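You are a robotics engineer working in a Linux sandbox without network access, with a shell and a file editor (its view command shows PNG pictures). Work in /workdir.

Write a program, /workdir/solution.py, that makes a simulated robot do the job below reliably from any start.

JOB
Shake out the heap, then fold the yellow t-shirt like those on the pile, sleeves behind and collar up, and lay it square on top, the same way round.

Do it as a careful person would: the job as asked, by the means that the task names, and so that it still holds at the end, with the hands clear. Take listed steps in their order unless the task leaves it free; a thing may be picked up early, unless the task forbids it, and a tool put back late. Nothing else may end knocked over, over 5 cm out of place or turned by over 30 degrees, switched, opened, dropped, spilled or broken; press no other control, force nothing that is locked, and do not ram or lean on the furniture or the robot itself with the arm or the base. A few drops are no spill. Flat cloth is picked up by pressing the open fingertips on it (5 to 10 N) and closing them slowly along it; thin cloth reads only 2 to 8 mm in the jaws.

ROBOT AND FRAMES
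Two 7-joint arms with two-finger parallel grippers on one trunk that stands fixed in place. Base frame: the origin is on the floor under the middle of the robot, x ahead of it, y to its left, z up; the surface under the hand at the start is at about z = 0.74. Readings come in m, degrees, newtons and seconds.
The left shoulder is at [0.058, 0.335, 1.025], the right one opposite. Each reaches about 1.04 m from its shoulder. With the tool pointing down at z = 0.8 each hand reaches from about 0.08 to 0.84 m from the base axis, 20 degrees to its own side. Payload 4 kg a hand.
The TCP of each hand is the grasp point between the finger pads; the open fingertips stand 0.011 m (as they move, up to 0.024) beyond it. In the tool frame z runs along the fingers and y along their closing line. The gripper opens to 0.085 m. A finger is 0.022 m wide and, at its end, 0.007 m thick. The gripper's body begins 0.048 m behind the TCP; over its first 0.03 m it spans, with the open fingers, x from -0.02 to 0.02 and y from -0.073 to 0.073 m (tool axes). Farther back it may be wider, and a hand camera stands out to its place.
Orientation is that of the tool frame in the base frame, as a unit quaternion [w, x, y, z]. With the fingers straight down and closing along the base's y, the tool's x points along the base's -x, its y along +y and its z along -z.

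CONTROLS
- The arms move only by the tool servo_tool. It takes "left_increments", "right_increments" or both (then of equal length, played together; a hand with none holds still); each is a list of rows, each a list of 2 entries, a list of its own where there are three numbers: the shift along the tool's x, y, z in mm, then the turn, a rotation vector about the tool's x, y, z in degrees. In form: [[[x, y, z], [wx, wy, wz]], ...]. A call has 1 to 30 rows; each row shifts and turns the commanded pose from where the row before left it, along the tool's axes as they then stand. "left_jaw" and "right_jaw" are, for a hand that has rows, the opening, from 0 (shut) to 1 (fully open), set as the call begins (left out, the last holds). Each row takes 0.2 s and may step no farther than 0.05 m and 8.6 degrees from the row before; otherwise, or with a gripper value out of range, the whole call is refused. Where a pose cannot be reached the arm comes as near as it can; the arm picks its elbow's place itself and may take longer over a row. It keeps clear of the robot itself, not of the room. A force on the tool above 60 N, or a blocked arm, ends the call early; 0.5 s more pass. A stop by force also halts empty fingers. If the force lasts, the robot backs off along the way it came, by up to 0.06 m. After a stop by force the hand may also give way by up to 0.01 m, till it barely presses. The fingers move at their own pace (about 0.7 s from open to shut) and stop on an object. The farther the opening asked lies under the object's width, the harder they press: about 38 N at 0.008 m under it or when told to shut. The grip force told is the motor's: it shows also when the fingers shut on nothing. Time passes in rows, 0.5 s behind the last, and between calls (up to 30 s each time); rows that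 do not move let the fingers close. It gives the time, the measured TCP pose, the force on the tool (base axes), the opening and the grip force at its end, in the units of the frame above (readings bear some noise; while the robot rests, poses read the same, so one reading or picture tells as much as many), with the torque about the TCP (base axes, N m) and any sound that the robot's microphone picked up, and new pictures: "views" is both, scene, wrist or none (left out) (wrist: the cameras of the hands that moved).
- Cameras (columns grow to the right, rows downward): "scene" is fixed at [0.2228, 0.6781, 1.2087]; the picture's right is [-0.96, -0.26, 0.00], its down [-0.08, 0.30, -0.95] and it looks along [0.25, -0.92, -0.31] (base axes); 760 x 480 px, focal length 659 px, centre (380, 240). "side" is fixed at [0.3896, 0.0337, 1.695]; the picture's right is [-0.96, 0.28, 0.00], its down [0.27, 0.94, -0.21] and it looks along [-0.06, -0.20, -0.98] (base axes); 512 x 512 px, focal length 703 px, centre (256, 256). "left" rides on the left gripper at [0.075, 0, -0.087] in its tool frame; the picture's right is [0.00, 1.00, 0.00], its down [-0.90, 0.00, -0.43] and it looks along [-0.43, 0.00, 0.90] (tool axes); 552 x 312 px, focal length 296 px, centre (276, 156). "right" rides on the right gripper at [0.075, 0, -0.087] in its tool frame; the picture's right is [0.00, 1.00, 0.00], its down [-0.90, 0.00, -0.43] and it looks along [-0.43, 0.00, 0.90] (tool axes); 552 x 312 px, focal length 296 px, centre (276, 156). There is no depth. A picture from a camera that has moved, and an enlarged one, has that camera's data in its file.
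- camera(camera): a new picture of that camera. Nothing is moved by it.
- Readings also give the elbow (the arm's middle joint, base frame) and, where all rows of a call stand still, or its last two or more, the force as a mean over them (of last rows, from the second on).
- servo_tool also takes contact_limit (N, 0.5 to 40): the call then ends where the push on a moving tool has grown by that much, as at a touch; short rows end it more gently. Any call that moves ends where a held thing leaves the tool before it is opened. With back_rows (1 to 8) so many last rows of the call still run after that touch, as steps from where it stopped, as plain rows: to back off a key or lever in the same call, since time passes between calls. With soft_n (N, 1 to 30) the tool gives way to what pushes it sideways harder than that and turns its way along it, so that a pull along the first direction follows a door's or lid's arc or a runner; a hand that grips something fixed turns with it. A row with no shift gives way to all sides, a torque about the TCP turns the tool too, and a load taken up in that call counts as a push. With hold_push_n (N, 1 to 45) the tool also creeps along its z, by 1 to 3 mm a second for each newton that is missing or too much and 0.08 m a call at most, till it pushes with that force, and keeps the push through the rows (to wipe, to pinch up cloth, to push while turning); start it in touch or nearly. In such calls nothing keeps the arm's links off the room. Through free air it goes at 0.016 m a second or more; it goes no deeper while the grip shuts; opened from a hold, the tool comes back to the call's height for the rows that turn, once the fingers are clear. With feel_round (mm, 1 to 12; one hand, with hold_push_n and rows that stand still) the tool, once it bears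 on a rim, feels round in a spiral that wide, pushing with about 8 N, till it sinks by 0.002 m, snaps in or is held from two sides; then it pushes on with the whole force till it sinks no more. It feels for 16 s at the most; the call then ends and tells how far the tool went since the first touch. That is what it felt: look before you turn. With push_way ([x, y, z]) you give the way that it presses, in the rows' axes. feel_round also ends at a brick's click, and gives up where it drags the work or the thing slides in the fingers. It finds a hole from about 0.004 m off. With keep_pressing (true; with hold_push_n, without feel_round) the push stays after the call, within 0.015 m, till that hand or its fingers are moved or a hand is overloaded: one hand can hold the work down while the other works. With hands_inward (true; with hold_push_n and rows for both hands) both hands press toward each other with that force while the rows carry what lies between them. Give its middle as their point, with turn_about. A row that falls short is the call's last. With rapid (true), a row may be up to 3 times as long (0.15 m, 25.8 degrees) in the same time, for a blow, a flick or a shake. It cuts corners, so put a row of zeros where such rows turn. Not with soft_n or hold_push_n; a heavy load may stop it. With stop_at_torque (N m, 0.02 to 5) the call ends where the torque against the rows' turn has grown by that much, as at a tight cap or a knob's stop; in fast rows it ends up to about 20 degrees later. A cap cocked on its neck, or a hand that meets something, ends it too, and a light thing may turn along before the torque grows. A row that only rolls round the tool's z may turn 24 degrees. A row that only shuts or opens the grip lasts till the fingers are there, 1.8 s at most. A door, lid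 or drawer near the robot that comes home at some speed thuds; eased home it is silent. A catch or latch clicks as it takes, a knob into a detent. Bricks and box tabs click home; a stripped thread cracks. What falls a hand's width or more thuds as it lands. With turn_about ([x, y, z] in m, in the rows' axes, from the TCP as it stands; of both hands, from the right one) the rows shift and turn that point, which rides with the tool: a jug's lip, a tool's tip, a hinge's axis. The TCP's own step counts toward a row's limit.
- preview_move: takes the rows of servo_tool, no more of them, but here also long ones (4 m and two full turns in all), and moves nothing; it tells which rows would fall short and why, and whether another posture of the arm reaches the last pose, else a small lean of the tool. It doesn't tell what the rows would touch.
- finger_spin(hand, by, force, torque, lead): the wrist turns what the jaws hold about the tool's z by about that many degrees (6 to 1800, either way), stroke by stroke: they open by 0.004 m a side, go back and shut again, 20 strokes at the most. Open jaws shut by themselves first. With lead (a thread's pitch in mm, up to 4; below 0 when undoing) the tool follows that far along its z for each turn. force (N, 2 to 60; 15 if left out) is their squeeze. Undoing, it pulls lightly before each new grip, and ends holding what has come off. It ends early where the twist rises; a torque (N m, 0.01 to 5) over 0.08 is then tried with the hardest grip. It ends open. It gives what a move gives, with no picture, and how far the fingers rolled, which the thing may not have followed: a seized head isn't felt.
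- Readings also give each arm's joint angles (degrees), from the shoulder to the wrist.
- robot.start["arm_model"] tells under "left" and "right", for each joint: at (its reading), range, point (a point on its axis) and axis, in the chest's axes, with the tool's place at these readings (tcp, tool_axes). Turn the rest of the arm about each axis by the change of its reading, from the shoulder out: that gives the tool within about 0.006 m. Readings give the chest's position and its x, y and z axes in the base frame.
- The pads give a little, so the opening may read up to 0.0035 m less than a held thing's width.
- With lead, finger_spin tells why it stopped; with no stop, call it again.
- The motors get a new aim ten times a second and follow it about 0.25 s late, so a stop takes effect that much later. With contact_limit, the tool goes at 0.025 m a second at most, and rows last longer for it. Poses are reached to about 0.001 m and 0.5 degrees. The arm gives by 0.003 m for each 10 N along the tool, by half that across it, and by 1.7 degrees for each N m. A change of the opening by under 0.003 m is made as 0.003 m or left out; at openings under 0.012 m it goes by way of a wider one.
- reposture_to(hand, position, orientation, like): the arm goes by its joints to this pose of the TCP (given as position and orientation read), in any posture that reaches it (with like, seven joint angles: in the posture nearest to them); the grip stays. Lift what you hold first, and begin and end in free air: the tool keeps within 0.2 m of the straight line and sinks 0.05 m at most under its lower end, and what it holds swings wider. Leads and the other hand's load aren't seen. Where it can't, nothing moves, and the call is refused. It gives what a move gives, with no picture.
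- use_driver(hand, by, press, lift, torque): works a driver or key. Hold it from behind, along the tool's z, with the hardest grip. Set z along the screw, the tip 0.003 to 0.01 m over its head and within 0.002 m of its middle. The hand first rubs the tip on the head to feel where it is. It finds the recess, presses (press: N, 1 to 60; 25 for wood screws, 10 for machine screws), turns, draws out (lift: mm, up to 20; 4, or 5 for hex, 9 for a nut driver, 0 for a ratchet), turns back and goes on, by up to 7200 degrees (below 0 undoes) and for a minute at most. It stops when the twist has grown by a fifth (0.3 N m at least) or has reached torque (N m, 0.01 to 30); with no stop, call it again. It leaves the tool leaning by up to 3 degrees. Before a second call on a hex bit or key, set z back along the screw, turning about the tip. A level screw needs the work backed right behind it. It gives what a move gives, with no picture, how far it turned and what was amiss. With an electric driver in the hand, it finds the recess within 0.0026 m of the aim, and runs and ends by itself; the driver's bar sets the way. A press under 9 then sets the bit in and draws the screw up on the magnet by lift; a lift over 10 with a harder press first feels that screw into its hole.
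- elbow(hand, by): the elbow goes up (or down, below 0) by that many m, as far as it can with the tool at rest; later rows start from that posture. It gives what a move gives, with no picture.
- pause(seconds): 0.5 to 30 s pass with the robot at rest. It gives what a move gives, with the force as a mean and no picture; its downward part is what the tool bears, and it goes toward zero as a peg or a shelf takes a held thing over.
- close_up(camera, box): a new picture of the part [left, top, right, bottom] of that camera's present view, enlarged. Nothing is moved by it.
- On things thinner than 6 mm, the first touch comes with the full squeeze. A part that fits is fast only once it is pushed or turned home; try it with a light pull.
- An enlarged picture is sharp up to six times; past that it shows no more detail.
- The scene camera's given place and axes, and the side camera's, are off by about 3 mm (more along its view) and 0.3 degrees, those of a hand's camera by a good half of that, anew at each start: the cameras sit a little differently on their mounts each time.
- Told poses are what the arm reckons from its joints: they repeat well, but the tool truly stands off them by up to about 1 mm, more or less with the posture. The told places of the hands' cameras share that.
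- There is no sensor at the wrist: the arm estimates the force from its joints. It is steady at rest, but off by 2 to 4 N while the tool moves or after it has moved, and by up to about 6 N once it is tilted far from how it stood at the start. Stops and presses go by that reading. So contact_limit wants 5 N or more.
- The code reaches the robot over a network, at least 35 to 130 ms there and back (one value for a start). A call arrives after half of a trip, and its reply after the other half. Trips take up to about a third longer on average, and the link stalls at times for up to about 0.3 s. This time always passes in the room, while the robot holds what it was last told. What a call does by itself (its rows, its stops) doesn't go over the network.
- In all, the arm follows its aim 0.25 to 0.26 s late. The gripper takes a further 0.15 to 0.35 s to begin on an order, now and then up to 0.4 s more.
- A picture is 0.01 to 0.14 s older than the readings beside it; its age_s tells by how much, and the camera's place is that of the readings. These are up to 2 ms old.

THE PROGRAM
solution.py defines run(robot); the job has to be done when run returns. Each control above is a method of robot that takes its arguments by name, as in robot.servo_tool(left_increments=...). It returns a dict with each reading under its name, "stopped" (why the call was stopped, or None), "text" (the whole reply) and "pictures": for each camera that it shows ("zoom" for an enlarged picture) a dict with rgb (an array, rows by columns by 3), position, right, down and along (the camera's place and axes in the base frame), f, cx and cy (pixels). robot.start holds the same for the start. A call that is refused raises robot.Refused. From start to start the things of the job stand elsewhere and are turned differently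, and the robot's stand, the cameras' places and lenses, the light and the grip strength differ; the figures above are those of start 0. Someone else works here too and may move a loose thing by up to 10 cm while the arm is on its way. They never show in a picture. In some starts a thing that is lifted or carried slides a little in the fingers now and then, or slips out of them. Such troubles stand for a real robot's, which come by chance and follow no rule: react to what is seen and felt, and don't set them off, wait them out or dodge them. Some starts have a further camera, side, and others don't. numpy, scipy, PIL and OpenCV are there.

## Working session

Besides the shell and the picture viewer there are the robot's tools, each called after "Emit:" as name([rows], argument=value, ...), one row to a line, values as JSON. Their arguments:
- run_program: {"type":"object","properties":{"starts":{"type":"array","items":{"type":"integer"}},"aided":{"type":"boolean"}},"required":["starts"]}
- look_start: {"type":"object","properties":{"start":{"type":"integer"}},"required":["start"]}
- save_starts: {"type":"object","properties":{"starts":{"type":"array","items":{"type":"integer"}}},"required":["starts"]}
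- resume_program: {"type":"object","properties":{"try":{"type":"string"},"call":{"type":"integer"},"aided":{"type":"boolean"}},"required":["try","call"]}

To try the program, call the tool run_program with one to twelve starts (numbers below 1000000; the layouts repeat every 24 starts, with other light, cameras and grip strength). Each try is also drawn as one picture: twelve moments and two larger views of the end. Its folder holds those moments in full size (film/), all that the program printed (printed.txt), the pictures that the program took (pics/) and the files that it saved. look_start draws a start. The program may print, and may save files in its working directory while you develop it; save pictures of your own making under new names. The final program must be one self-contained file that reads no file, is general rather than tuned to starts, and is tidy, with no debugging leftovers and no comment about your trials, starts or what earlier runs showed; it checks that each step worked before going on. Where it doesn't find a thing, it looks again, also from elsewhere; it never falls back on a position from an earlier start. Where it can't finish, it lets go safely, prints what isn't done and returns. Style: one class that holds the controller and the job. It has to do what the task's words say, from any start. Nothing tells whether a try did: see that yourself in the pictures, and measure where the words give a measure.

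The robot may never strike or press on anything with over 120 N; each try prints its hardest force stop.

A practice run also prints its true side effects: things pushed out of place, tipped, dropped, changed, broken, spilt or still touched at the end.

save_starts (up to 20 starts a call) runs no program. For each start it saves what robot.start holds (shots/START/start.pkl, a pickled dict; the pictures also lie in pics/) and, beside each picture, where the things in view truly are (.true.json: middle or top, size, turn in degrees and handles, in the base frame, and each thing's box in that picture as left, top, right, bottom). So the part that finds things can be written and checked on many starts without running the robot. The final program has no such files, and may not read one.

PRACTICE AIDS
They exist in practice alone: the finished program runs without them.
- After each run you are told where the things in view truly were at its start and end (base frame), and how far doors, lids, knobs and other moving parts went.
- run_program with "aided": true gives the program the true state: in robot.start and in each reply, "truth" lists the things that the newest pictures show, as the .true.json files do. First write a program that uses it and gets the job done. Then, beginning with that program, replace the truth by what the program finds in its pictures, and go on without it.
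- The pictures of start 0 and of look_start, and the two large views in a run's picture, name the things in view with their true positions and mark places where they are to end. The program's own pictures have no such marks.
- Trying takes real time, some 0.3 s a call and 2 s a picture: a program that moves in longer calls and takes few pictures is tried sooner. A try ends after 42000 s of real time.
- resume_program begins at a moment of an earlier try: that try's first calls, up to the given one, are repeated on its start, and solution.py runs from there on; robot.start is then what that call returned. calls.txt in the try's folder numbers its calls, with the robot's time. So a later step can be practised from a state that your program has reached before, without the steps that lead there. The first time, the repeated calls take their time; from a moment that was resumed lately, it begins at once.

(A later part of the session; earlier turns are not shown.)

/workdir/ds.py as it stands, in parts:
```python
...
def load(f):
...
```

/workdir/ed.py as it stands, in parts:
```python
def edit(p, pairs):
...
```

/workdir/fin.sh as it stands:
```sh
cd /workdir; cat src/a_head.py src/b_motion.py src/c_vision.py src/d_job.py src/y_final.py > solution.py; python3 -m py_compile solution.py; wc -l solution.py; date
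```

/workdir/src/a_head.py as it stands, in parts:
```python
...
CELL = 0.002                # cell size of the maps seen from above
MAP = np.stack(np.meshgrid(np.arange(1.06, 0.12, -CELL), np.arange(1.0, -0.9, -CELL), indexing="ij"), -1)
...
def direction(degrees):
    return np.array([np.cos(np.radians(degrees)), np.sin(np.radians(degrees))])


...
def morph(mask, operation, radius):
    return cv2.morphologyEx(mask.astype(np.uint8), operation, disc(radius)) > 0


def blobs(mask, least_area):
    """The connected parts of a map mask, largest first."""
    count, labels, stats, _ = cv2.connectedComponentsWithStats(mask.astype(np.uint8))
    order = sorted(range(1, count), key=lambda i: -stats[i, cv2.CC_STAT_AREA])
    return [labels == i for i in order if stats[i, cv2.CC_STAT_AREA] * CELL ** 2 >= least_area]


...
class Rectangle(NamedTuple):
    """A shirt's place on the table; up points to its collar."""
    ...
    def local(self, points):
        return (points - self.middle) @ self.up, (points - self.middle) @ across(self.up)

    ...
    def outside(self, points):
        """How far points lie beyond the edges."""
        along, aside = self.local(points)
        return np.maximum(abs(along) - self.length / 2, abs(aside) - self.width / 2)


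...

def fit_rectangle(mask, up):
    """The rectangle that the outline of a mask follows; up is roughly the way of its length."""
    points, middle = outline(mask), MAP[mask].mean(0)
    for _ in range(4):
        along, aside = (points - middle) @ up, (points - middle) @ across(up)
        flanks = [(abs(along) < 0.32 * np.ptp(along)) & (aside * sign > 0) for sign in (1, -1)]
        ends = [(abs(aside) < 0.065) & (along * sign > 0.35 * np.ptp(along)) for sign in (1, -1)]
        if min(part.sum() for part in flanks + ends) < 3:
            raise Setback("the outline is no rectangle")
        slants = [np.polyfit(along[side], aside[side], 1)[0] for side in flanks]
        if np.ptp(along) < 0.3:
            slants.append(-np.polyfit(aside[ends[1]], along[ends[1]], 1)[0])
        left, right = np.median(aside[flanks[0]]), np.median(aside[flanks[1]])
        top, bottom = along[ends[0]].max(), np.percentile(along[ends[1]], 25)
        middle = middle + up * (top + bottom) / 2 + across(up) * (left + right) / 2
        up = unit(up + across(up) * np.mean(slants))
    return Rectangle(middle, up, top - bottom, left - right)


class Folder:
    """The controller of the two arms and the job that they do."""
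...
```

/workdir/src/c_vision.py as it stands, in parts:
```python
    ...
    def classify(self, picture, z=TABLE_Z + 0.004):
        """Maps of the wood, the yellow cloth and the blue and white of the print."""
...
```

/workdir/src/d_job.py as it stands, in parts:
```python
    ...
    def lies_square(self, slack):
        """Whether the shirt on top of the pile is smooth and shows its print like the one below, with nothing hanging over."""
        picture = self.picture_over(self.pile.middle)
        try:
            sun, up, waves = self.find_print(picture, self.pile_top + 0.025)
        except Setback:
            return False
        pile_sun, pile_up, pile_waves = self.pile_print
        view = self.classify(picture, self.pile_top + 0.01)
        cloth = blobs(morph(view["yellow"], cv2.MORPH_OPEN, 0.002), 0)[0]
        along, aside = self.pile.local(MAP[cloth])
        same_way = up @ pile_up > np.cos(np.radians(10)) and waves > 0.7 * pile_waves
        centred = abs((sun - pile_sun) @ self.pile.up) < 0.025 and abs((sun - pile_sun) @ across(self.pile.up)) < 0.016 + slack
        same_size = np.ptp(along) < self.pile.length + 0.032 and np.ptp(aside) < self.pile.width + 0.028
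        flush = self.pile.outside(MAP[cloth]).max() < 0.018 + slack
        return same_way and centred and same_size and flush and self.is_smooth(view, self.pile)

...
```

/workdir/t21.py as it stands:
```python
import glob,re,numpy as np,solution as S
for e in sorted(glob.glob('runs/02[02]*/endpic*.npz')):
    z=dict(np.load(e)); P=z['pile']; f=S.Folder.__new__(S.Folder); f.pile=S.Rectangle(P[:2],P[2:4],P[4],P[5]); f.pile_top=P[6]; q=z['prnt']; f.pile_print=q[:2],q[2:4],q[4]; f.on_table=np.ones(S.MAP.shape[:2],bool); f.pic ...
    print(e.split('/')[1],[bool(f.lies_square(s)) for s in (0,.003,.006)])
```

```bash
cd /workdir; cat > t23.py <<'E'
import glob,re,numpy as np,solution as S,cv2,sys
rows=[]
for d in sorted(sum([glob.glob('runs/'+g) for g in ('018_*','019_*','020_*','022_*')],[])):
    ends=sorted(glob.glob(d+'/endpic*.npz'),key=lambda f:int(re.findall(r'\d+',f)[-1]))
    if not ends: continue
    for l in open(d+'/log.txt'):
        m=re.search(r'TRUTH (\d+) (.*)',l)
        if m: k=int(m[1])
        if 'NOTE side' in l:
            v=[float(x) for x in re.findall(r'-?\d+\.?\d*',l.split('strip')[1])]; strip=S.Rectangle(np.array(v[:2]),S.direction(v[2]),v[3],v[4]); ks=k
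        if 'TRUTH end' in l: break
    a,b=strip.local(S.MAP[np.load(d+'/s%02d.npz'%ks)['shirt']]); W=lambda a,b,lo,hi:np.ptp(b[(a>lo)&(a<hi)])*1e3
    s=[W(a,b,.11,.15),W(a,b,.06,.09),W(a,b,-.02,.01),W(a,b,-.17,-.14)]
    z=dict(np.load(ends[0])); P=z['pile']; f=S.Folder.__new__(S.Folder); f.pile=S.Rectangle(P[:2],P[2:4],P[4],P[5])
    v=f.classify(z,P[6]+.01); a,b=f.pile.local(S.MAP[S.blobs(S.morph(v['yellow'],cv2.MORPH_OPEN,.002),0)[0]])
    r=s+[W(a,b,.06,.09),W(a,b,-.01,.01),W(a,b,-.09,-.06)]; rows.append(r); print(d[5:].ljust(14),' '.join('%5.0f'%x for x in r))
R=np.array(rows); print('sSh sArm sMid sHem eSh eMid eCr'); print(R.mean(0).round(),R.std(0).round())
for lo in (0,len(R)-21):
  Q=R[lo:]
  for j in (4,5,6):
    X=np.c_[np.ones(len(Q)),Q[:,[0,2,3]]-170]; b=np.linalg.lstsq(X,Q[:,j],rcond=None)[0]; res=Q[:,j]-X@b; se=np.sqrt(np.diag(np.linalg.inv(X.T@X))*(res@res)/(len(Q)-4)); print(j,b.round(2),se.round(2),res.std().round(1))
E
python3 t23.py
```

```text
018_start0       179   171   164   144   217   192   169
018_start10      173   170   173   165   251   211   177
018_start12      166   169   171   155   190   188   177
018_start14      161   174   182   186   189   200   193
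018_start15      166   166   168   157   212   199   176
018_start22      184   180   163   145   202   189   159
018_start3       182   171   169   150   193   177   162
018_start4       189   181   167   148   211   225   179
018_start5       178   175   172   154   191   175   160
018_start7       177   178   165   149   186   176   164
019_start1       171   167   166   167   187   199   177
019_start10      174   171   170   171   158   177   175
019_start15      169   165   165   156   179   171   168
019_start16      163   162   168   156   177   176   170
019_start2       166   167   165   168   183   176   163
019_start20      172   171   174   167   184   180   180
019_start23      163   163   169   170   168   168   168
019_start5       173   172   170   165   166   175    39
019_start6       167   166   175   185   177   184   186
020_start1       170   166   171   164   176   171   167
020_start10      169   166   171   161   179   183   172
020_start11      176   169   168   156   183   178   169
020_start13      173   176   174   170   179   174   168
020_start14      182   196   191   158   183   195   195
020_start17      177   176   174   161   159   187   165
020_start18      181   182   172   152   187   172   168
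020_start2       186   183   170   155   195   170   165
020_start21      174   175   175   170   193   184   173
020_start5       171   170   164   151   180   178   160
020_start8       191   191   186   155   201   200   185
020_start9       175   174   173   163   187   179   168
022_start204     168   166   163   156   176   180   174
022_start206     175   185   190   173   214   207   201
022_start208     181   177   174   168   177   177   170
022_start211     169   158   161   152   172   164   162
022_start214     186   177   162   148   176   181   166
022_start216     170   168   170   166   200   181   170
022_start219     170   160   160   147   181   180   169
022_start220     184   173   175   158   190   175   167
022_start223     169   164   163   150   180   167   163
sSh sArm sMid sHem eSh eMid eCr
[174. 172. 171. 160. 187. 183. 168.] [ 7.  8.  7. 10. 17. 13. 23.]
4 [ 1.8152e+02  1.4000e-01  7.1000e-01 -4.7000e-01] [4.41 0.49 0.54 0.42] 16.1
5 [ 1.8076e+02  1.8000e-01  7.5000e-01 -1.0000e-01] [3.18 0.35 0.39 0.31] 11.6
6 [165.66  -0.5    1.47  -0.4 ] [5.86 0.65 0.72 0.56] 21.4
4 [1.8392e+02 1.4000e-01 5.7000e-01 1.5000e-01] [5.35 0.47 0.45 0.46] 10.0
5 [176.15  -0.25   1.16  -0.3 ] [3.38 0.3  0.29 0.29] 6.3
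6 [167.41  -0.44   1.35  -0.38] [2.67 0.24 0.23 0.23] 5.0
```

```bash
cd /workdir; cat > /tmp/e5.py <<'E'
import sys; sys.path.insert(0,'/workdir')
from ed import edit
edit('src/a_head.py',[
('''def fit_rectangle(mask, up):''','''def jut(mask, frame):
    """How far anything sticks out sideways beyond the flanks of a mask."""
    along, aside = frame.local(MAP[mask])
    rows = [aside[abs(along - at) < CELL] for at in np.arange(along.min(), along.max(), CELL)]
    flanks = np.array([(row.max(), -row.min()) for row in rows])
    return float((flanks.max(0) - np.median(flanks, axis=0)).max())


def fit_rectangle(mask, up):'''),
])
edit('src/d_job.py',[
("        flush = self.pile.outside(MAP[cloth]).max() < 0.018 + slack\n","        flush = self.pile.outside(MAP[cloth]).max() < 0.018 + slack and jut(cloth, self.pile) < 0.016 + slack\n"),
])
E
python3 /tmp/e5.py; sh fin.sh; sed -i 's/for s in (0,.003,.006)\])/for s in (0,.003,.006)], round(1e3*S.jut(S.blobs(S.morph(f.classify(z,P[6]+.01)["yellow"],2,.002),0)[0],f.pile)))/' t21.py; python3 t21.py; cp solution.py final_v1.py; cp -r src src_v14; sed -n 25,62p solution.py; tail -45 solution.py
```

```text
1265 solution.py
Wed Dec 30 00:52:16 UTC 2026
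020_start1 [True, True, True] 8
020_start10 [True, True, True] 14
020_start11 [True, True, True] 9
020_start13 [True, True, True] 10
020_start14 [False, False, False] 12
020_start17 [False, False, False] 26
020_start18 [False, True, True] 18
020_start2 [False, True, True] 16
020_start21 [False, False, True] 17
020_start5 [True, True, True] 13
020_start8 [False, False, False] 10
020_start9 [False, False, True] 20
022_start204 [False, True, True] 11
022_start206 [False, False, False] 17
022_start208 [True, True, True] 9
022_start211 [True, True, True] 4
022_start214 [True, True, True] 13
022_start216 [False, False, False] 12
022_start219 [False, False, False] 12
022_start220 [True, True, True] 15
022_start223 [True, True, True] 11
OPEN = 0.085
CELL = 0.002                # cell size of the maps seen from above
MAP = np.stack(np.meshgrid(np.arange(1.06, 0.12, -CELL), np.arange(1.0, -0.9, -CELL), indexing="ij"), -1)

FARTHEST = 0.965            # how far from its shoulder a hand still works on the table
FARTHEST_ON_PILE = 0.995    # ... and on the pile
EMPTY = 0.0005              # shut fingers that read less than this hold nothing
THIN = 0.0013               # ... less than this, no more than an edge
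ALL_LAYERS = 0.0055         # ... and less than this at the crease, not the folded sides
PUSH = 7.0                  # force of the fingertips on the cloth in a pinch
SPREAD_BITE = 0.03          # opening of the fingers for a pinch: to shake the shirt out,
SIDE_BITE = 0.026           # ... to fold a side,
HALF_BITE = 0.03            # ... to fold it in half
CREASE_BITE = 0.038         # ... and to carry it by its crease
CORNER_INSET = 0.017        # how far inside a corner of the cloth it is pinched
CREASE_INSET = 0.018        # how far from its ends the crease is pinched
MOST_LEAN = 28              # a hand that leans farther shoves a side along instead of turning it over
HEM_ALLOWANCE = -0.004      # how far beyond the pile's edge a side is creased at the hem
ARMHOLE_ALLOWANCE = 0.005   # ... and at the armhole
LONE_TUCK = 0.008           # how much farther in it is creased by one hand alone, as it then bulges between the grips
MOST_EXCESS = 0.017         # what sticks out farther than this beyond the pile's edge is folded in once more
SLEEVE_GRIP = 0.022         # how far beyond the body a sleeve is pinched at the most
SIDE_STROKE = 0.012         # how far the opened fingers stroke a folded side flat
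SHOULDER_INSET = 0.006      # how far inside the edge of a shoulder the outer finger stands
MOST_DRAW = 0.12            # how far the shirt may be drawn along by its shoulders before it is folded in half
UPPER_SHARE = 0.53          # the share of the shirt's length that shows on top when it is folded
DRAG = 0.025                # how far the folded shirt is drawn along as it is laid on the pile
MOST_SPREADS = 8            # how often the shirt is shaken and spread in one attempt
ATTEMPTS = 6                # how often the job is begun anew at the most,
PATIENCE = 1000             # ... and up to what time on the robot's clock
SLACK = 0.003               # how much more overhang passes with each attempt after the second

SHIRT_WIDTH, SHIRT_LENGTH, SLEEVE_SPAN, COLLAR_WIDTH = 0.285, 0.385, 0.445, 0.09
ARMHOLE = 0.09              # from the collar's end of the shirt down to the middle of the armhole
KNIT_SKEW = 0.05            # the slope by which the knit hangs askew


class Setback(Exception):
        """Lay the folded shirt on the pile; up is roughly the way to its collar."""
        self.look_at_pile()
        self.carry(self.find_packet(up))
        if not self.lies_square(slack):
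            raise Setback("the shirt does not lie neatly on the pile")

    def clear_pile(self):
        """Take the shirt off the pile if it has come to lie there, and measure the pile anew if it is in full view."""
        try:
            self.look()
        except Setback:
            self.toss_off_pile()
        with contextlib.suppress(Setback):
            self.look_at_pile()
            self.choose_places()

    # ------------------------------------------------------------------ the job

    def work(self):
        self.survey()
        for attempt in range(1, ATTEMPTS + 1):
            try:
                if attempt > 1:
                    self.clear_pile()
                view, shirt = self.shake_out()
                for side in (1, -1):
                    view, shirt = self.fold_side(view, shirt, side)
                self.stack(self.fold_in_half(view, shirt), SLACK * np.clip(attempt - 2, 0, 2))
                return
            except (*MISHAPS, self.robot.Refused) as setback:
                print(f"Attempt {attempt} did not come off:", setback)
                self.put_down()
            if self.reading["clock"] > PATIENCE:
                break
        raise GiveUp("the shirt does not lie neatly folded on the pile")


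def run(robot):
    folder = Folder(robot)
    try:
        folder.work()
    except (GiveUp, *MISHAPS, robot.Refused) as reason:
        with contextlib.suppress(*MISHAPS, robot.Refused):
            folder.put_down()
        print("Not done:", reason)
```

```bash
cd /workdir && cmp solution.py final_v1.py && wc -l solution.py && python -c "import ast;ast.parse(open('solution.py').read())" && grep -n "PATIENCE\|ATTEMPTS\|MOST_SPREADS" solution.py && ls -d 0* | tail -5
```

```text
1265 solution.py
52:MOST_SPREADS = 8            # how often the shirt is shaken and spread in one attempt
53:ATTEMPTS = 6                # how often the job is begun anew at the most,
54:PATIENCE = 1000             # ... and up to what time on the robot's clock
1064:            if spreads == MOST_SPREADS:
1241:        for attempt in range(1, ATTEMPTS + 1):
1253:            if self.reading["clock"] > PATIENCE:ls: cannot access '0*': No such file or directory
```

Emit:
run_program(starts=[3000,3002,3004,3006,3008,3010,3012,3014,3016,3018,3020,3022])

```text
start 3000: the program ran to its end; ended at 218 s after 89 calls; force stops 0; side effects: none; picture: runs/023_start3000/film.png
truly, at the start (base frame, m): yellow t-shirt middle [0.451, -0.044, 0.774], its own corners (two of the hem, then the upper outer ends) [[0.349, -0.066, 0.742], [0.444, -0.076, 0.741], [0.528, -0.104, 0.743], [0.415, 0.053, 0.741]], the middle of its top edge [0.549, -0.001, 0.751], 23% lying open; folded yellow t-shirt middle [0.44, -0.271, 0.778], turned -115.0 degrees; folded yellow t-shirt middle [0.439, -0.27, 0.758], turned -116.0 degrees; pile board middle [0.444, -0.271, 0.744], turned -116.0 degrees
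truly, at the end (base frame, m): yellow t-shirt middle [0.434, -0.266, 0.803], its own corners (two of the hem, then the upper outer ends) [[0.497, -0.27, 0.799], [0.47, -0.294, 0.804], [0.456, -0.318, 0.802], [0.463, -0.256, 0.805]], the middle of its top edge [0.519, -0.305, 0.79], 27% lying open; folded yellow t-shirt middle [0.44, -0.271, 0.778], turned -115.0 degrees; folded yellow t-shirt middle [0.439, -0.27, 0.758], turned -116.0 degrees; pile board middle [0.444, -0.271, 0.744], turned -116.0 degrees

start 3002: the program ran to its end; ended at 218 s after 88 calls; force stops 0; side effects: none; picture: runs/023_start3002/film.png
truly, at the start (base frame, m): yellow t-shirt middle [0.604, 0.017, 0.774], its own corners (two of the hem, then the upper outer ends) [[0.503, -0.008, 0.742], [0.597, -0.015, 0.741], [0.682, -0.041, 0.743], [0.564, 0.113, 0.741]], the middle of its top edge [0.7, 0.063, 0.751], 23% lying open; folded yellow t-shirt middle [0.489, -0.303, 0.778], turned -78.0 degrees; folded yellow t-shirt middle [0.492, -0.296, 0.758], turned -79.0 degrees; pile board middle [0.492, -0.3, 0.744], turned -78.0 degrees
truly, at the end (base frame, m): yellow t-shirt middle [0.483, -0.304, 0.803], its own corners (two of the hem, then the upper outer ends) [[0.528, -0.258, 0.807], [0.554, -0.329, 0.802], [0.549, -0.345, 0.799], [0.51, -0.251, 0.799]], the middle of its top edge [0.573, -0.279, 0.79], 28% lying open; folded yellow t-shirt middle [0.489, -0.303, 0.778], turned -78.0 degrees; folded yellow t-shirt middle [0.492, -0.296, 0.758], turned -79.0 degrees; pile board middle [0.492, -0.3, 0.744], turned -78.0 degrees

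start 3004: the program ran to its end; ended at 1099 s after 461 calls; force stops 0; side effects: none; picture: runs/023_start3004/film.png
truly, at the start (base frame, m): yellow t-shirt middle [0.555, 0.062, 0.774], its own corners (two of the hem, then the upper outer ends) [[0.453, 0.084, 0.742], [0.535, 0.036, 0.741], [0.601, -0.024, 0.743], [0.561, 0.166, 0.741]], the middle of its top edge [0.662, 0.062, 0.751], 23% lying open; folded yellow t-shirt middle [0.566, -0.266, 0.778], turned -95.0 degrees; folded yellow t-shirt middle [0.569, -0.263, 0.758], turned -96.0 degrees; pile board middle [0.57, -0.264, 0.744], turned -95.0 degrees
truly, at the end (base frame, m): yellow t-shirt middle [0.506, 0.165, 0.753], its own corners (two of the hem, then the upper outer ends) [[0.572, 0.088, 0.764], [0.481, -0.021, 0.742], [0.618, 0.174, 0.76], [0.408, 0.229, 0.751]], the middle of its top edge [0.579, 0.292, 0.75], 53% lying open
Attempt 1 did not come off: the shirt does not lie neatly on the pile
Attempt 2 did not come off: the shirt does not lie neatly on the pile
Attempt 3 did not come off: the shirt does not lie neatly on the pile
Shaking out anew: the cloth is not in the fingers
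Attempt 4 did not come off: the shirt does not come to lie flat
Not done: the shirt does not lie neatly folded on the pile

start 3006: the program ran to its end; ended at 220 s after 88 calls; force stops 0; side effects: none; picture: runs/023_start3006/film.png
truly, at the start (base frame, m): yellow t-shirt middle [0.513, 0.025, 0.774], its own corners (two of the hem, then the upper outer ends) [[0.417, -0.015, 0.742], [0.511, -0.007, 0.741], [0.599, -0.019, 0.743], [0.459, 0.114, 0.741]], the middle of its top edge [0.6, 0.086, 0.751], 23% lying open; folded yellow t-shirt middle [0.457, -0.295, 0.778], turned -97.0 degrees; folded yellow t-shirt middle [0.459, -0.293, 0.758], turned -98.0 degrees; pile board middle [0.461, -0.294, 0.744], turned -97.0 degrees
truly, at the end (base frame, m): yellow t-shirt middle [0.449, -0.288, 0.802], its own corners (two of the hem, then the upper outer ends) [[0.531, -0.272, 0.799], [0.522, -0.321, 0.803], [0.476, -0.327, 0.798], [0.495, -0.236, 0.801]], the middle of its top edge [0.539, -0.299, 0.793], 27% lying open; folded yellow t-shirt middle [0.457, -0.295, 0.778], turned -97.0 degrees; folded yellow t-shirt middle [0.459, -0.293, 0.758], turned -98.0 degrees; pile board middle [0.461, -0.294, 0.744], turned -97.0 degrees

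start 3008: the program ran to its end; ended at 224 s after 88 calls; force stops 0; side effects: none; picture: runs/023_start3008/film.png
truly, at the start (base frame, m): yellow t-shirt middle [0.622, 0.042, 0.774], its own corners (two of the hem, then the upper outer ends) [[0.52, 0.018, 0.742], [0.615, 0.01, 0.741], [0.699, -0.017, 0.743], [0.583, 0.138, 0.741]], the middle of its top edge [0.718, 0.087, 0.751], 22% lying open; folded yellow t-shirt middle [0.582, -0.261, 0.778], turned -100.0 degrees; folded yellow t-shirt middle [0.584, -0.259, 0.758], turned -101.0 degrees; pile board middle [0.586, -0.259, 0.744], turned -100.0 degrees
truly, at the end (base frame, m): yellow t-shirt middle [0.566, -0.266, 0.803], its own corners (two of the hem, then the upper outer ends) [[0.619, -0.25, 0.799], [0.621, -0.284, 0.798], [0.621, -0.329, 0.801], [0.611, -0.243, 0.804]], the middle of its top edge [0.667, -0.289, 0.79], 28% lying open; folded yellow t-shirt middle [0.582, -0.261, 0.778], turned -100.0 degrees; folded yellow t-shirt middle [0.584, -0.259, 0.758], turned -101.0 degrees; pile board middle [0.586, -0.259, 0.744], turned -100.0 degrees

start 3010: the program ran to its end; ended at 211 s after 88 calls; force stops 0; side effects: none; picture: runs/023_start3010/film.png
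truly, at the start (base frame, m): yellow t-shirt middle [0.474, 0.029, 0.774], its own corners (two of the hem, then the upper outer ends) [[0.37, 0.036, 0.742], [0.458, 0.0, 0.741], [0.531, -0.05, 0.743], [0.465, 0.132, 0.741]], the middle of its top edge [0.58, 0.044, 0.751], 23% lying open; folded yellow t-shirt middle [0.629, -0.23, 0.778], turned -80.0 degrees; folded yellow t-shirt middle [0.632, -0.224, 0.758], turned -81.0 degrees; pile board middle [0.632, -0.228, 0.744], turned -80.0 degrees
truly, at the end (base frame, m): yellow t-shirt middle [0.623, -0.229, 0.801], its own corners (two of the hem, then the upper outer ends) [[0.701, -0.187, 0.798], [0.711, -0.252, 0.797], [0.685, -0.266, 0.797], [0.633, -0.139, 0.804]], the middle of its top edge [0.714, -0.213, 0.794], 28% lying open; folded yellow t-shirt middle [0.629, -0.23, 0.778], turned -80.0 degrees; folded yellow t-shirt middle [0.632, -0.224, 0.758], turned -81.0 degrees; pile board middle [0.632, -0.228, 0.744], turned -80.0 degrees

start 3012: the program ran to its end; ended at 210 s after 87 calls; force stops 0; side effects: none; picture: runs/023_start3012/film.png
truly, at the start (base frame, m): yellow t-shirt middle [0.544, 0.018, 0.774], its own corners (two of the hem, then the upper outer ends) [[0.441, 0.001, 0.742], [0.535, -0.014, 0.741], [0.617, -0.046, 0.743], [0.512, 0.116, 0.741]], the middle of its top edge [0.643, 0.056, 0.751], 23% lying open; folded yellow t-shirt middle [0.538, -0.253, 0.778], turned -91.0 degrees; folded yellow t-shirt middle [0.542, -0.25, 0.758], turned -93.0 degrees; pile board middle [0.542, -0.251, 0.744], turned -92.0 degrees
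truly, at the end (base frame, m): yellow t-shirt middle [0.527, -0.255, 0.802], its own corners (two of the hem, then the upper outer ends) [[0.583, -0.226, 0.809], [0.589, -0.278, 0.797], [0.575, -0.284, 0.799], [0.575, -0.217, 0.799]], the middle of its top edge [0.622, -0.258, 0.79], 28% lying open; folded yellow t-shirt middle [0.538, -0.253, 0.778], turned -91.0 degrees; folded yellow t-shirt middle [0.542, -0.25, 0.758], turned -93.0 degrees; pile board middle [0.542, -0.251, 0.744], turned -92.0 degrees

start 3014: the program ran to its end; ended at 1076 s after 442 calls; force stops 0; side effects: none; picture: runs/023_start3014/film.png
truly, at the start (base frame, m): yellow t-shirt middle [0.655, 0.341, 0.774], its own corners (two of the hem, then the upper outer ends) [[0.554, 0.315, 0.742], [0.649, 0.309, 0.741], [0.734, 0.284, 0.743], [0.615, 0.436, 0.741]], the middle of its top edge [0.751, 0.388, 0.751], 23% lying open; folded yellow t-shirt middle [0.659, 0.026, 0.778], turned -114.0 degrees; folded yellow t-shirt middle [0.659, 0.027, 0.758], turned -116.0 degrees; pile board middle [0.663, 0.026, 0.744], turned -115.0 degrees
truly, at the end (base frame, m): yellow t-shirt middle [0.621, 0.43, 0.757], its own corners (two of the hem, then the upper outer ends) [[0.805, 0.392, 0.742], [0.758, 0.41, 0.768], [0.533, 0.524, 0.743], [0.611, 0.422, 0.741]], the middle of its top edge [0.461, 0.446, 0.746], 33% lying open
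Shaking out anew: a move was cut short
Shaking out anew: a move was cut short
Shaking out anew: a move was cut short
Attempt 1 did not come off: the shirt does not come to lie flat
Shaking out anew: a move was cut short
Attempt 2 did not come off: the shirt does not come to lie flat
Shaking out anew: a move was cut short
Shaking out anew: a move was cut short
Shaking out anew: the cloth is not in the fingers
Attempt 3 did not come off: the shirt does not come to lie flat
Shaking out anew: a move was cut short
Attempt 4 did not come off: row 4 steps farther than a row can; nothing moved
Not done: the shirt does not lie neatly folded on the pile

start 3016: the program ran to its end; ended at 211 s after 85 calls; force stops 0; side effects: none; picture: runs/023_start3016/film.png
truly, at the start (base frame, m): yellow t-shirt middle [0.627, 0.001, 0.774], its own corners (two of the hem, then the upper outer ends) [[0.529, -0.034, 0.742], [0.624, -0.031, 0.741], [0.711, -0.048, 0.743], [0.578, 0.092, 0.741]], the middle of its top edge [0.718, 0.057, 0.751], 23% lying open; folded yellow t-shirt middle [0.557, -0.315, 0.778], turned -99.0 degrees; folded yellow t-shirt middle [0.559, -0.313, 0.758], turned -100.0 degrees; pile board middle [0.56, -0.314, 0.744], turned -99.0 degrees
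truly, at the end (base frame, m): yellow t-shirt middle [0.542, -0.315, 0.803], its own corners (two of the hem, then the upper outer ends) [[0.619, -0.312, 0.798], [0.586, -0.335, 0.797], [0.583, -0.373, 0.8], [0.571, -0.296, 0.803]], the middle of its top edge [0.631, -0.332, 0.79], 26% lying open; folded yellow t-shirt middle [0.557, -0.315, 0.778], turned -99.0 degrees; folded yellow t-shirt middle [0.559, -0.313, 0.758], turned -100.0 degrees; pile board middle [0.56, -0.314, 0.744], turned -99.0 degrees

start 3018: the program ran to its end; ended at 220 s after 87 calls; force stops 0; side effects: none; picture: runs/023_start3018/film.png
truly, at the start (base frame, m): yellow t-shirt middle [0.523, 0.037, 0.774], its own corners (two of the hem, then the upper outer ends) [[0.42, 0.048, 0.742], [0.507, 0.009, 0.741], [0.578, -0.044, 0.743], [0.519, 0.141, 0.741]], the middle of its top edge [0.63, 0.048, 0.751], 23% lying open; folded yellow t-shirt middle [0.567, -0.262, 0.778], turned -91.0 degrees; folded yellow t-shirt middle [0.57, -0.26, 0.758], turned -93.0 degrees; pile board middle [0.57, -0.26, 0.744], turned -92.0 degrees
truly, at the end (base frame, m): yellow t-shirt middle [0.554, -0.259, 0.802], its own corners (two of the hem, then the upper outer ends) [[0.605, -0.231, 0.798], [0.616, -0.286, 0.797], [0.611, -0.299, 0.8], [0.614, -0.238, 0.794]], the middle of its top edge [0.657, -0.259, 0.79], 27% lying open; folded yellow t-shirt middle [0.567, -0.262, 0.778], turned -91.0 degrees; folded yellow t-shirt middle [0.57, -0.26, 0.758], turned -93.0 degrees; pile board middle [0.57, -0.26, 0.744], turned -92.0 degrees

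start 3020: the program ran to its end; ended at 214 s after 90 calls; force stops 0; side effects: none; picture: runs/023_start3020/film.png
truly, at the start (base frame, m): yellow t-shirt middle [0.587, 0.012, 0.774], its own corners (two of the hem, then the upper outer ends) [[0.491, -0.028, 0.742], [0.585, -0.02, 0.741], [0.673, -0.032, 0.743], [0.533, 0.101, 0.741]], the middle of its top edge [0.674, 0.073, 0.751], 23% lying open; folded yellow t-shirt middle [0.472, -0.19, 0.778], turned -89.0 degrees; folded yellow t-shirt middle [0.476, -0.187, 0.758], turned -90.0 degrees; pile board middle [0.476, -0.188, 0.744], turned -89.0 degrees
truly, at the end (base frame, m): yellow t-shirt middle [0.468, -0.187, 0.803], its own corners (two of the hem, then the upper outer ends) [[0.54, -0.159, 0.798], [0.524, -0.2, 0.808], [0.522, -0.22, 0.807], [0.506, -0.153, 0.798]], the middle of its top edge [0.558, -0.183, 0.791], 27% lying open; folded yellow t-shirt middle [0.472, -0.19, 0.778], turned -89.0 degrees; folded yellow t-shirt middle [0.476, -0.187, 0.758], turned -90.0 degrees; pile board middle [0.476, -0.188, 0.744], turned -89.0 degrees

start 3022: the program ran to its end; ended at 219 s after 88 calls; force stops 0; side effects: none; picture: runs/023_start3022/film.png
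truly, at the start (base frame, m): yellow t-shirt middle [0.604, -0.056, 0.774], its own corners (two of the hem, then the upper outer ends) [[0.5, -0.064, 0.742], [0.592, -0.087, 0.741], [0.671, -0.127, 0.743], [0.581, 0.045, 0.741]], the middle of its top edge [0.706, -0.027, 0.751], 23% lying open; folded yellow t-shirt middle [0.66, -0.296, 0.778], turned -93.0 degrees; folded yellow t-shirt middle [0.664, -0.293, 0.758], turned -94.0 degrees; pile board middle [0.664, -0.294, 0.744], turned -93.0 degrees
truly, at the end (base frame, m): yellow t-shirt middle [0.647, -0.303, 0.803], its own corners (two of the hem, then the upper outer ends) [[0.707, -0.263, 0.798], [0.703, -0.345, 0.795], [0.7, -0.344, 0.797], [0.695, -0.315, 0.796]], the middle of its top edge [0.737, -0.314, 0.79], 26% lying open; folded yellow t-shirt middle [0.66, -0.296, 0.778], turned -93.0 degrees; folded yellow t-shirt middle [0.664, -0.293, 0.758], turned -94.0 degrees; pile board middle [0.664, -0.294, 0.744], turned -93.0 degrees
```

```bash
cd /workdir && ls runs | tail -14 && ls runs/023_start3004 runs/023_start3000 && ls runs/023_start3000/pics && for s in 3000 3002 3004 3006 3008 3010 3012 3014 3016 3018 3020 3022; do echo == $s; cat runs/023_start$s/printed.txt; done
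```

```text
022_start222
022_start223
023_start3000
023_start3002
023_start3004
023_start3006
023_start3008
023_start3010
023_start3012
023_start3014
023_start3016
023_start3018
023_start3020
023_start3022
runs/023_start3000:
calls.txt
film
film.png
pics
printed.txt
solution.py

runs/023_start3004:
calls.txt
film
film.png
pics
printed.txt
solution.py
000_left.json
000_left.png
000_right.json
000_right.png
000_scene.json
000_scene.png
000_side.json
000_side.png
005_left.json
005_left.png
005_right.json
005_right.png
007_right.json
007_right.png
010_right.json
010_right.png
013_left.json
013_left.png
014_zoom.json
014_zoom.png
033_left.json
033_left.png
034_zoom.json
034_zoom.png
055_left.json
055_left.png
056_zoom.json
056_zoom.png
068_left.json
068_left.png
069_zoom.json
069_zoom.png
081_left.json
081_left.png
082_zoom.json
082_zoom.png
095_right.json
095_right.png
098_left.json
098_left.png
099_zoom.json
099_zoom.png
115_right.json
115_right.png
== 3000
== 3002
== 3004
Attempt 1 did not come off: the shirt does not lie neatly on the pile
Attempt 2 did not come off: the shirt does not lie neatly on the pile
Attempt 3 did not come off: the shirt does not lie neatly on the pile
Shaking out anew: the cloth is not in the fingers
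Attempt 4 did not come off: the shirt does not come to lie flat
Not done: the shirt does not lie neatly folded on the pile
== 3006
== 3008
== 3010
== 3012
== 3014
Shaking out anew: a move was cut short
Shaking out anew: a move was cut short
Shaking out anew: a move was cut short
Attempt 1 did not come off: the shirt does not come to lie flat
Shaking out anew: a move was cut short
Attempt 2 did not come off: the shirt does not come to lie flat
Shaking out anew: a move was cut short
Shaking out anew: a move was cut short
Shaking out anew: the cloth is not in the fingers
Attempt 3 did not come off: the shirt does not come to lie flat
Shaking out anew: a move was cut short
Attempt 4 did not come off: row 4 steps farther than a row can; nothing moved
Not done: the shirt does not lie neatly folded on the pile
== 3016
== 3018
== 3020
== 3022
```

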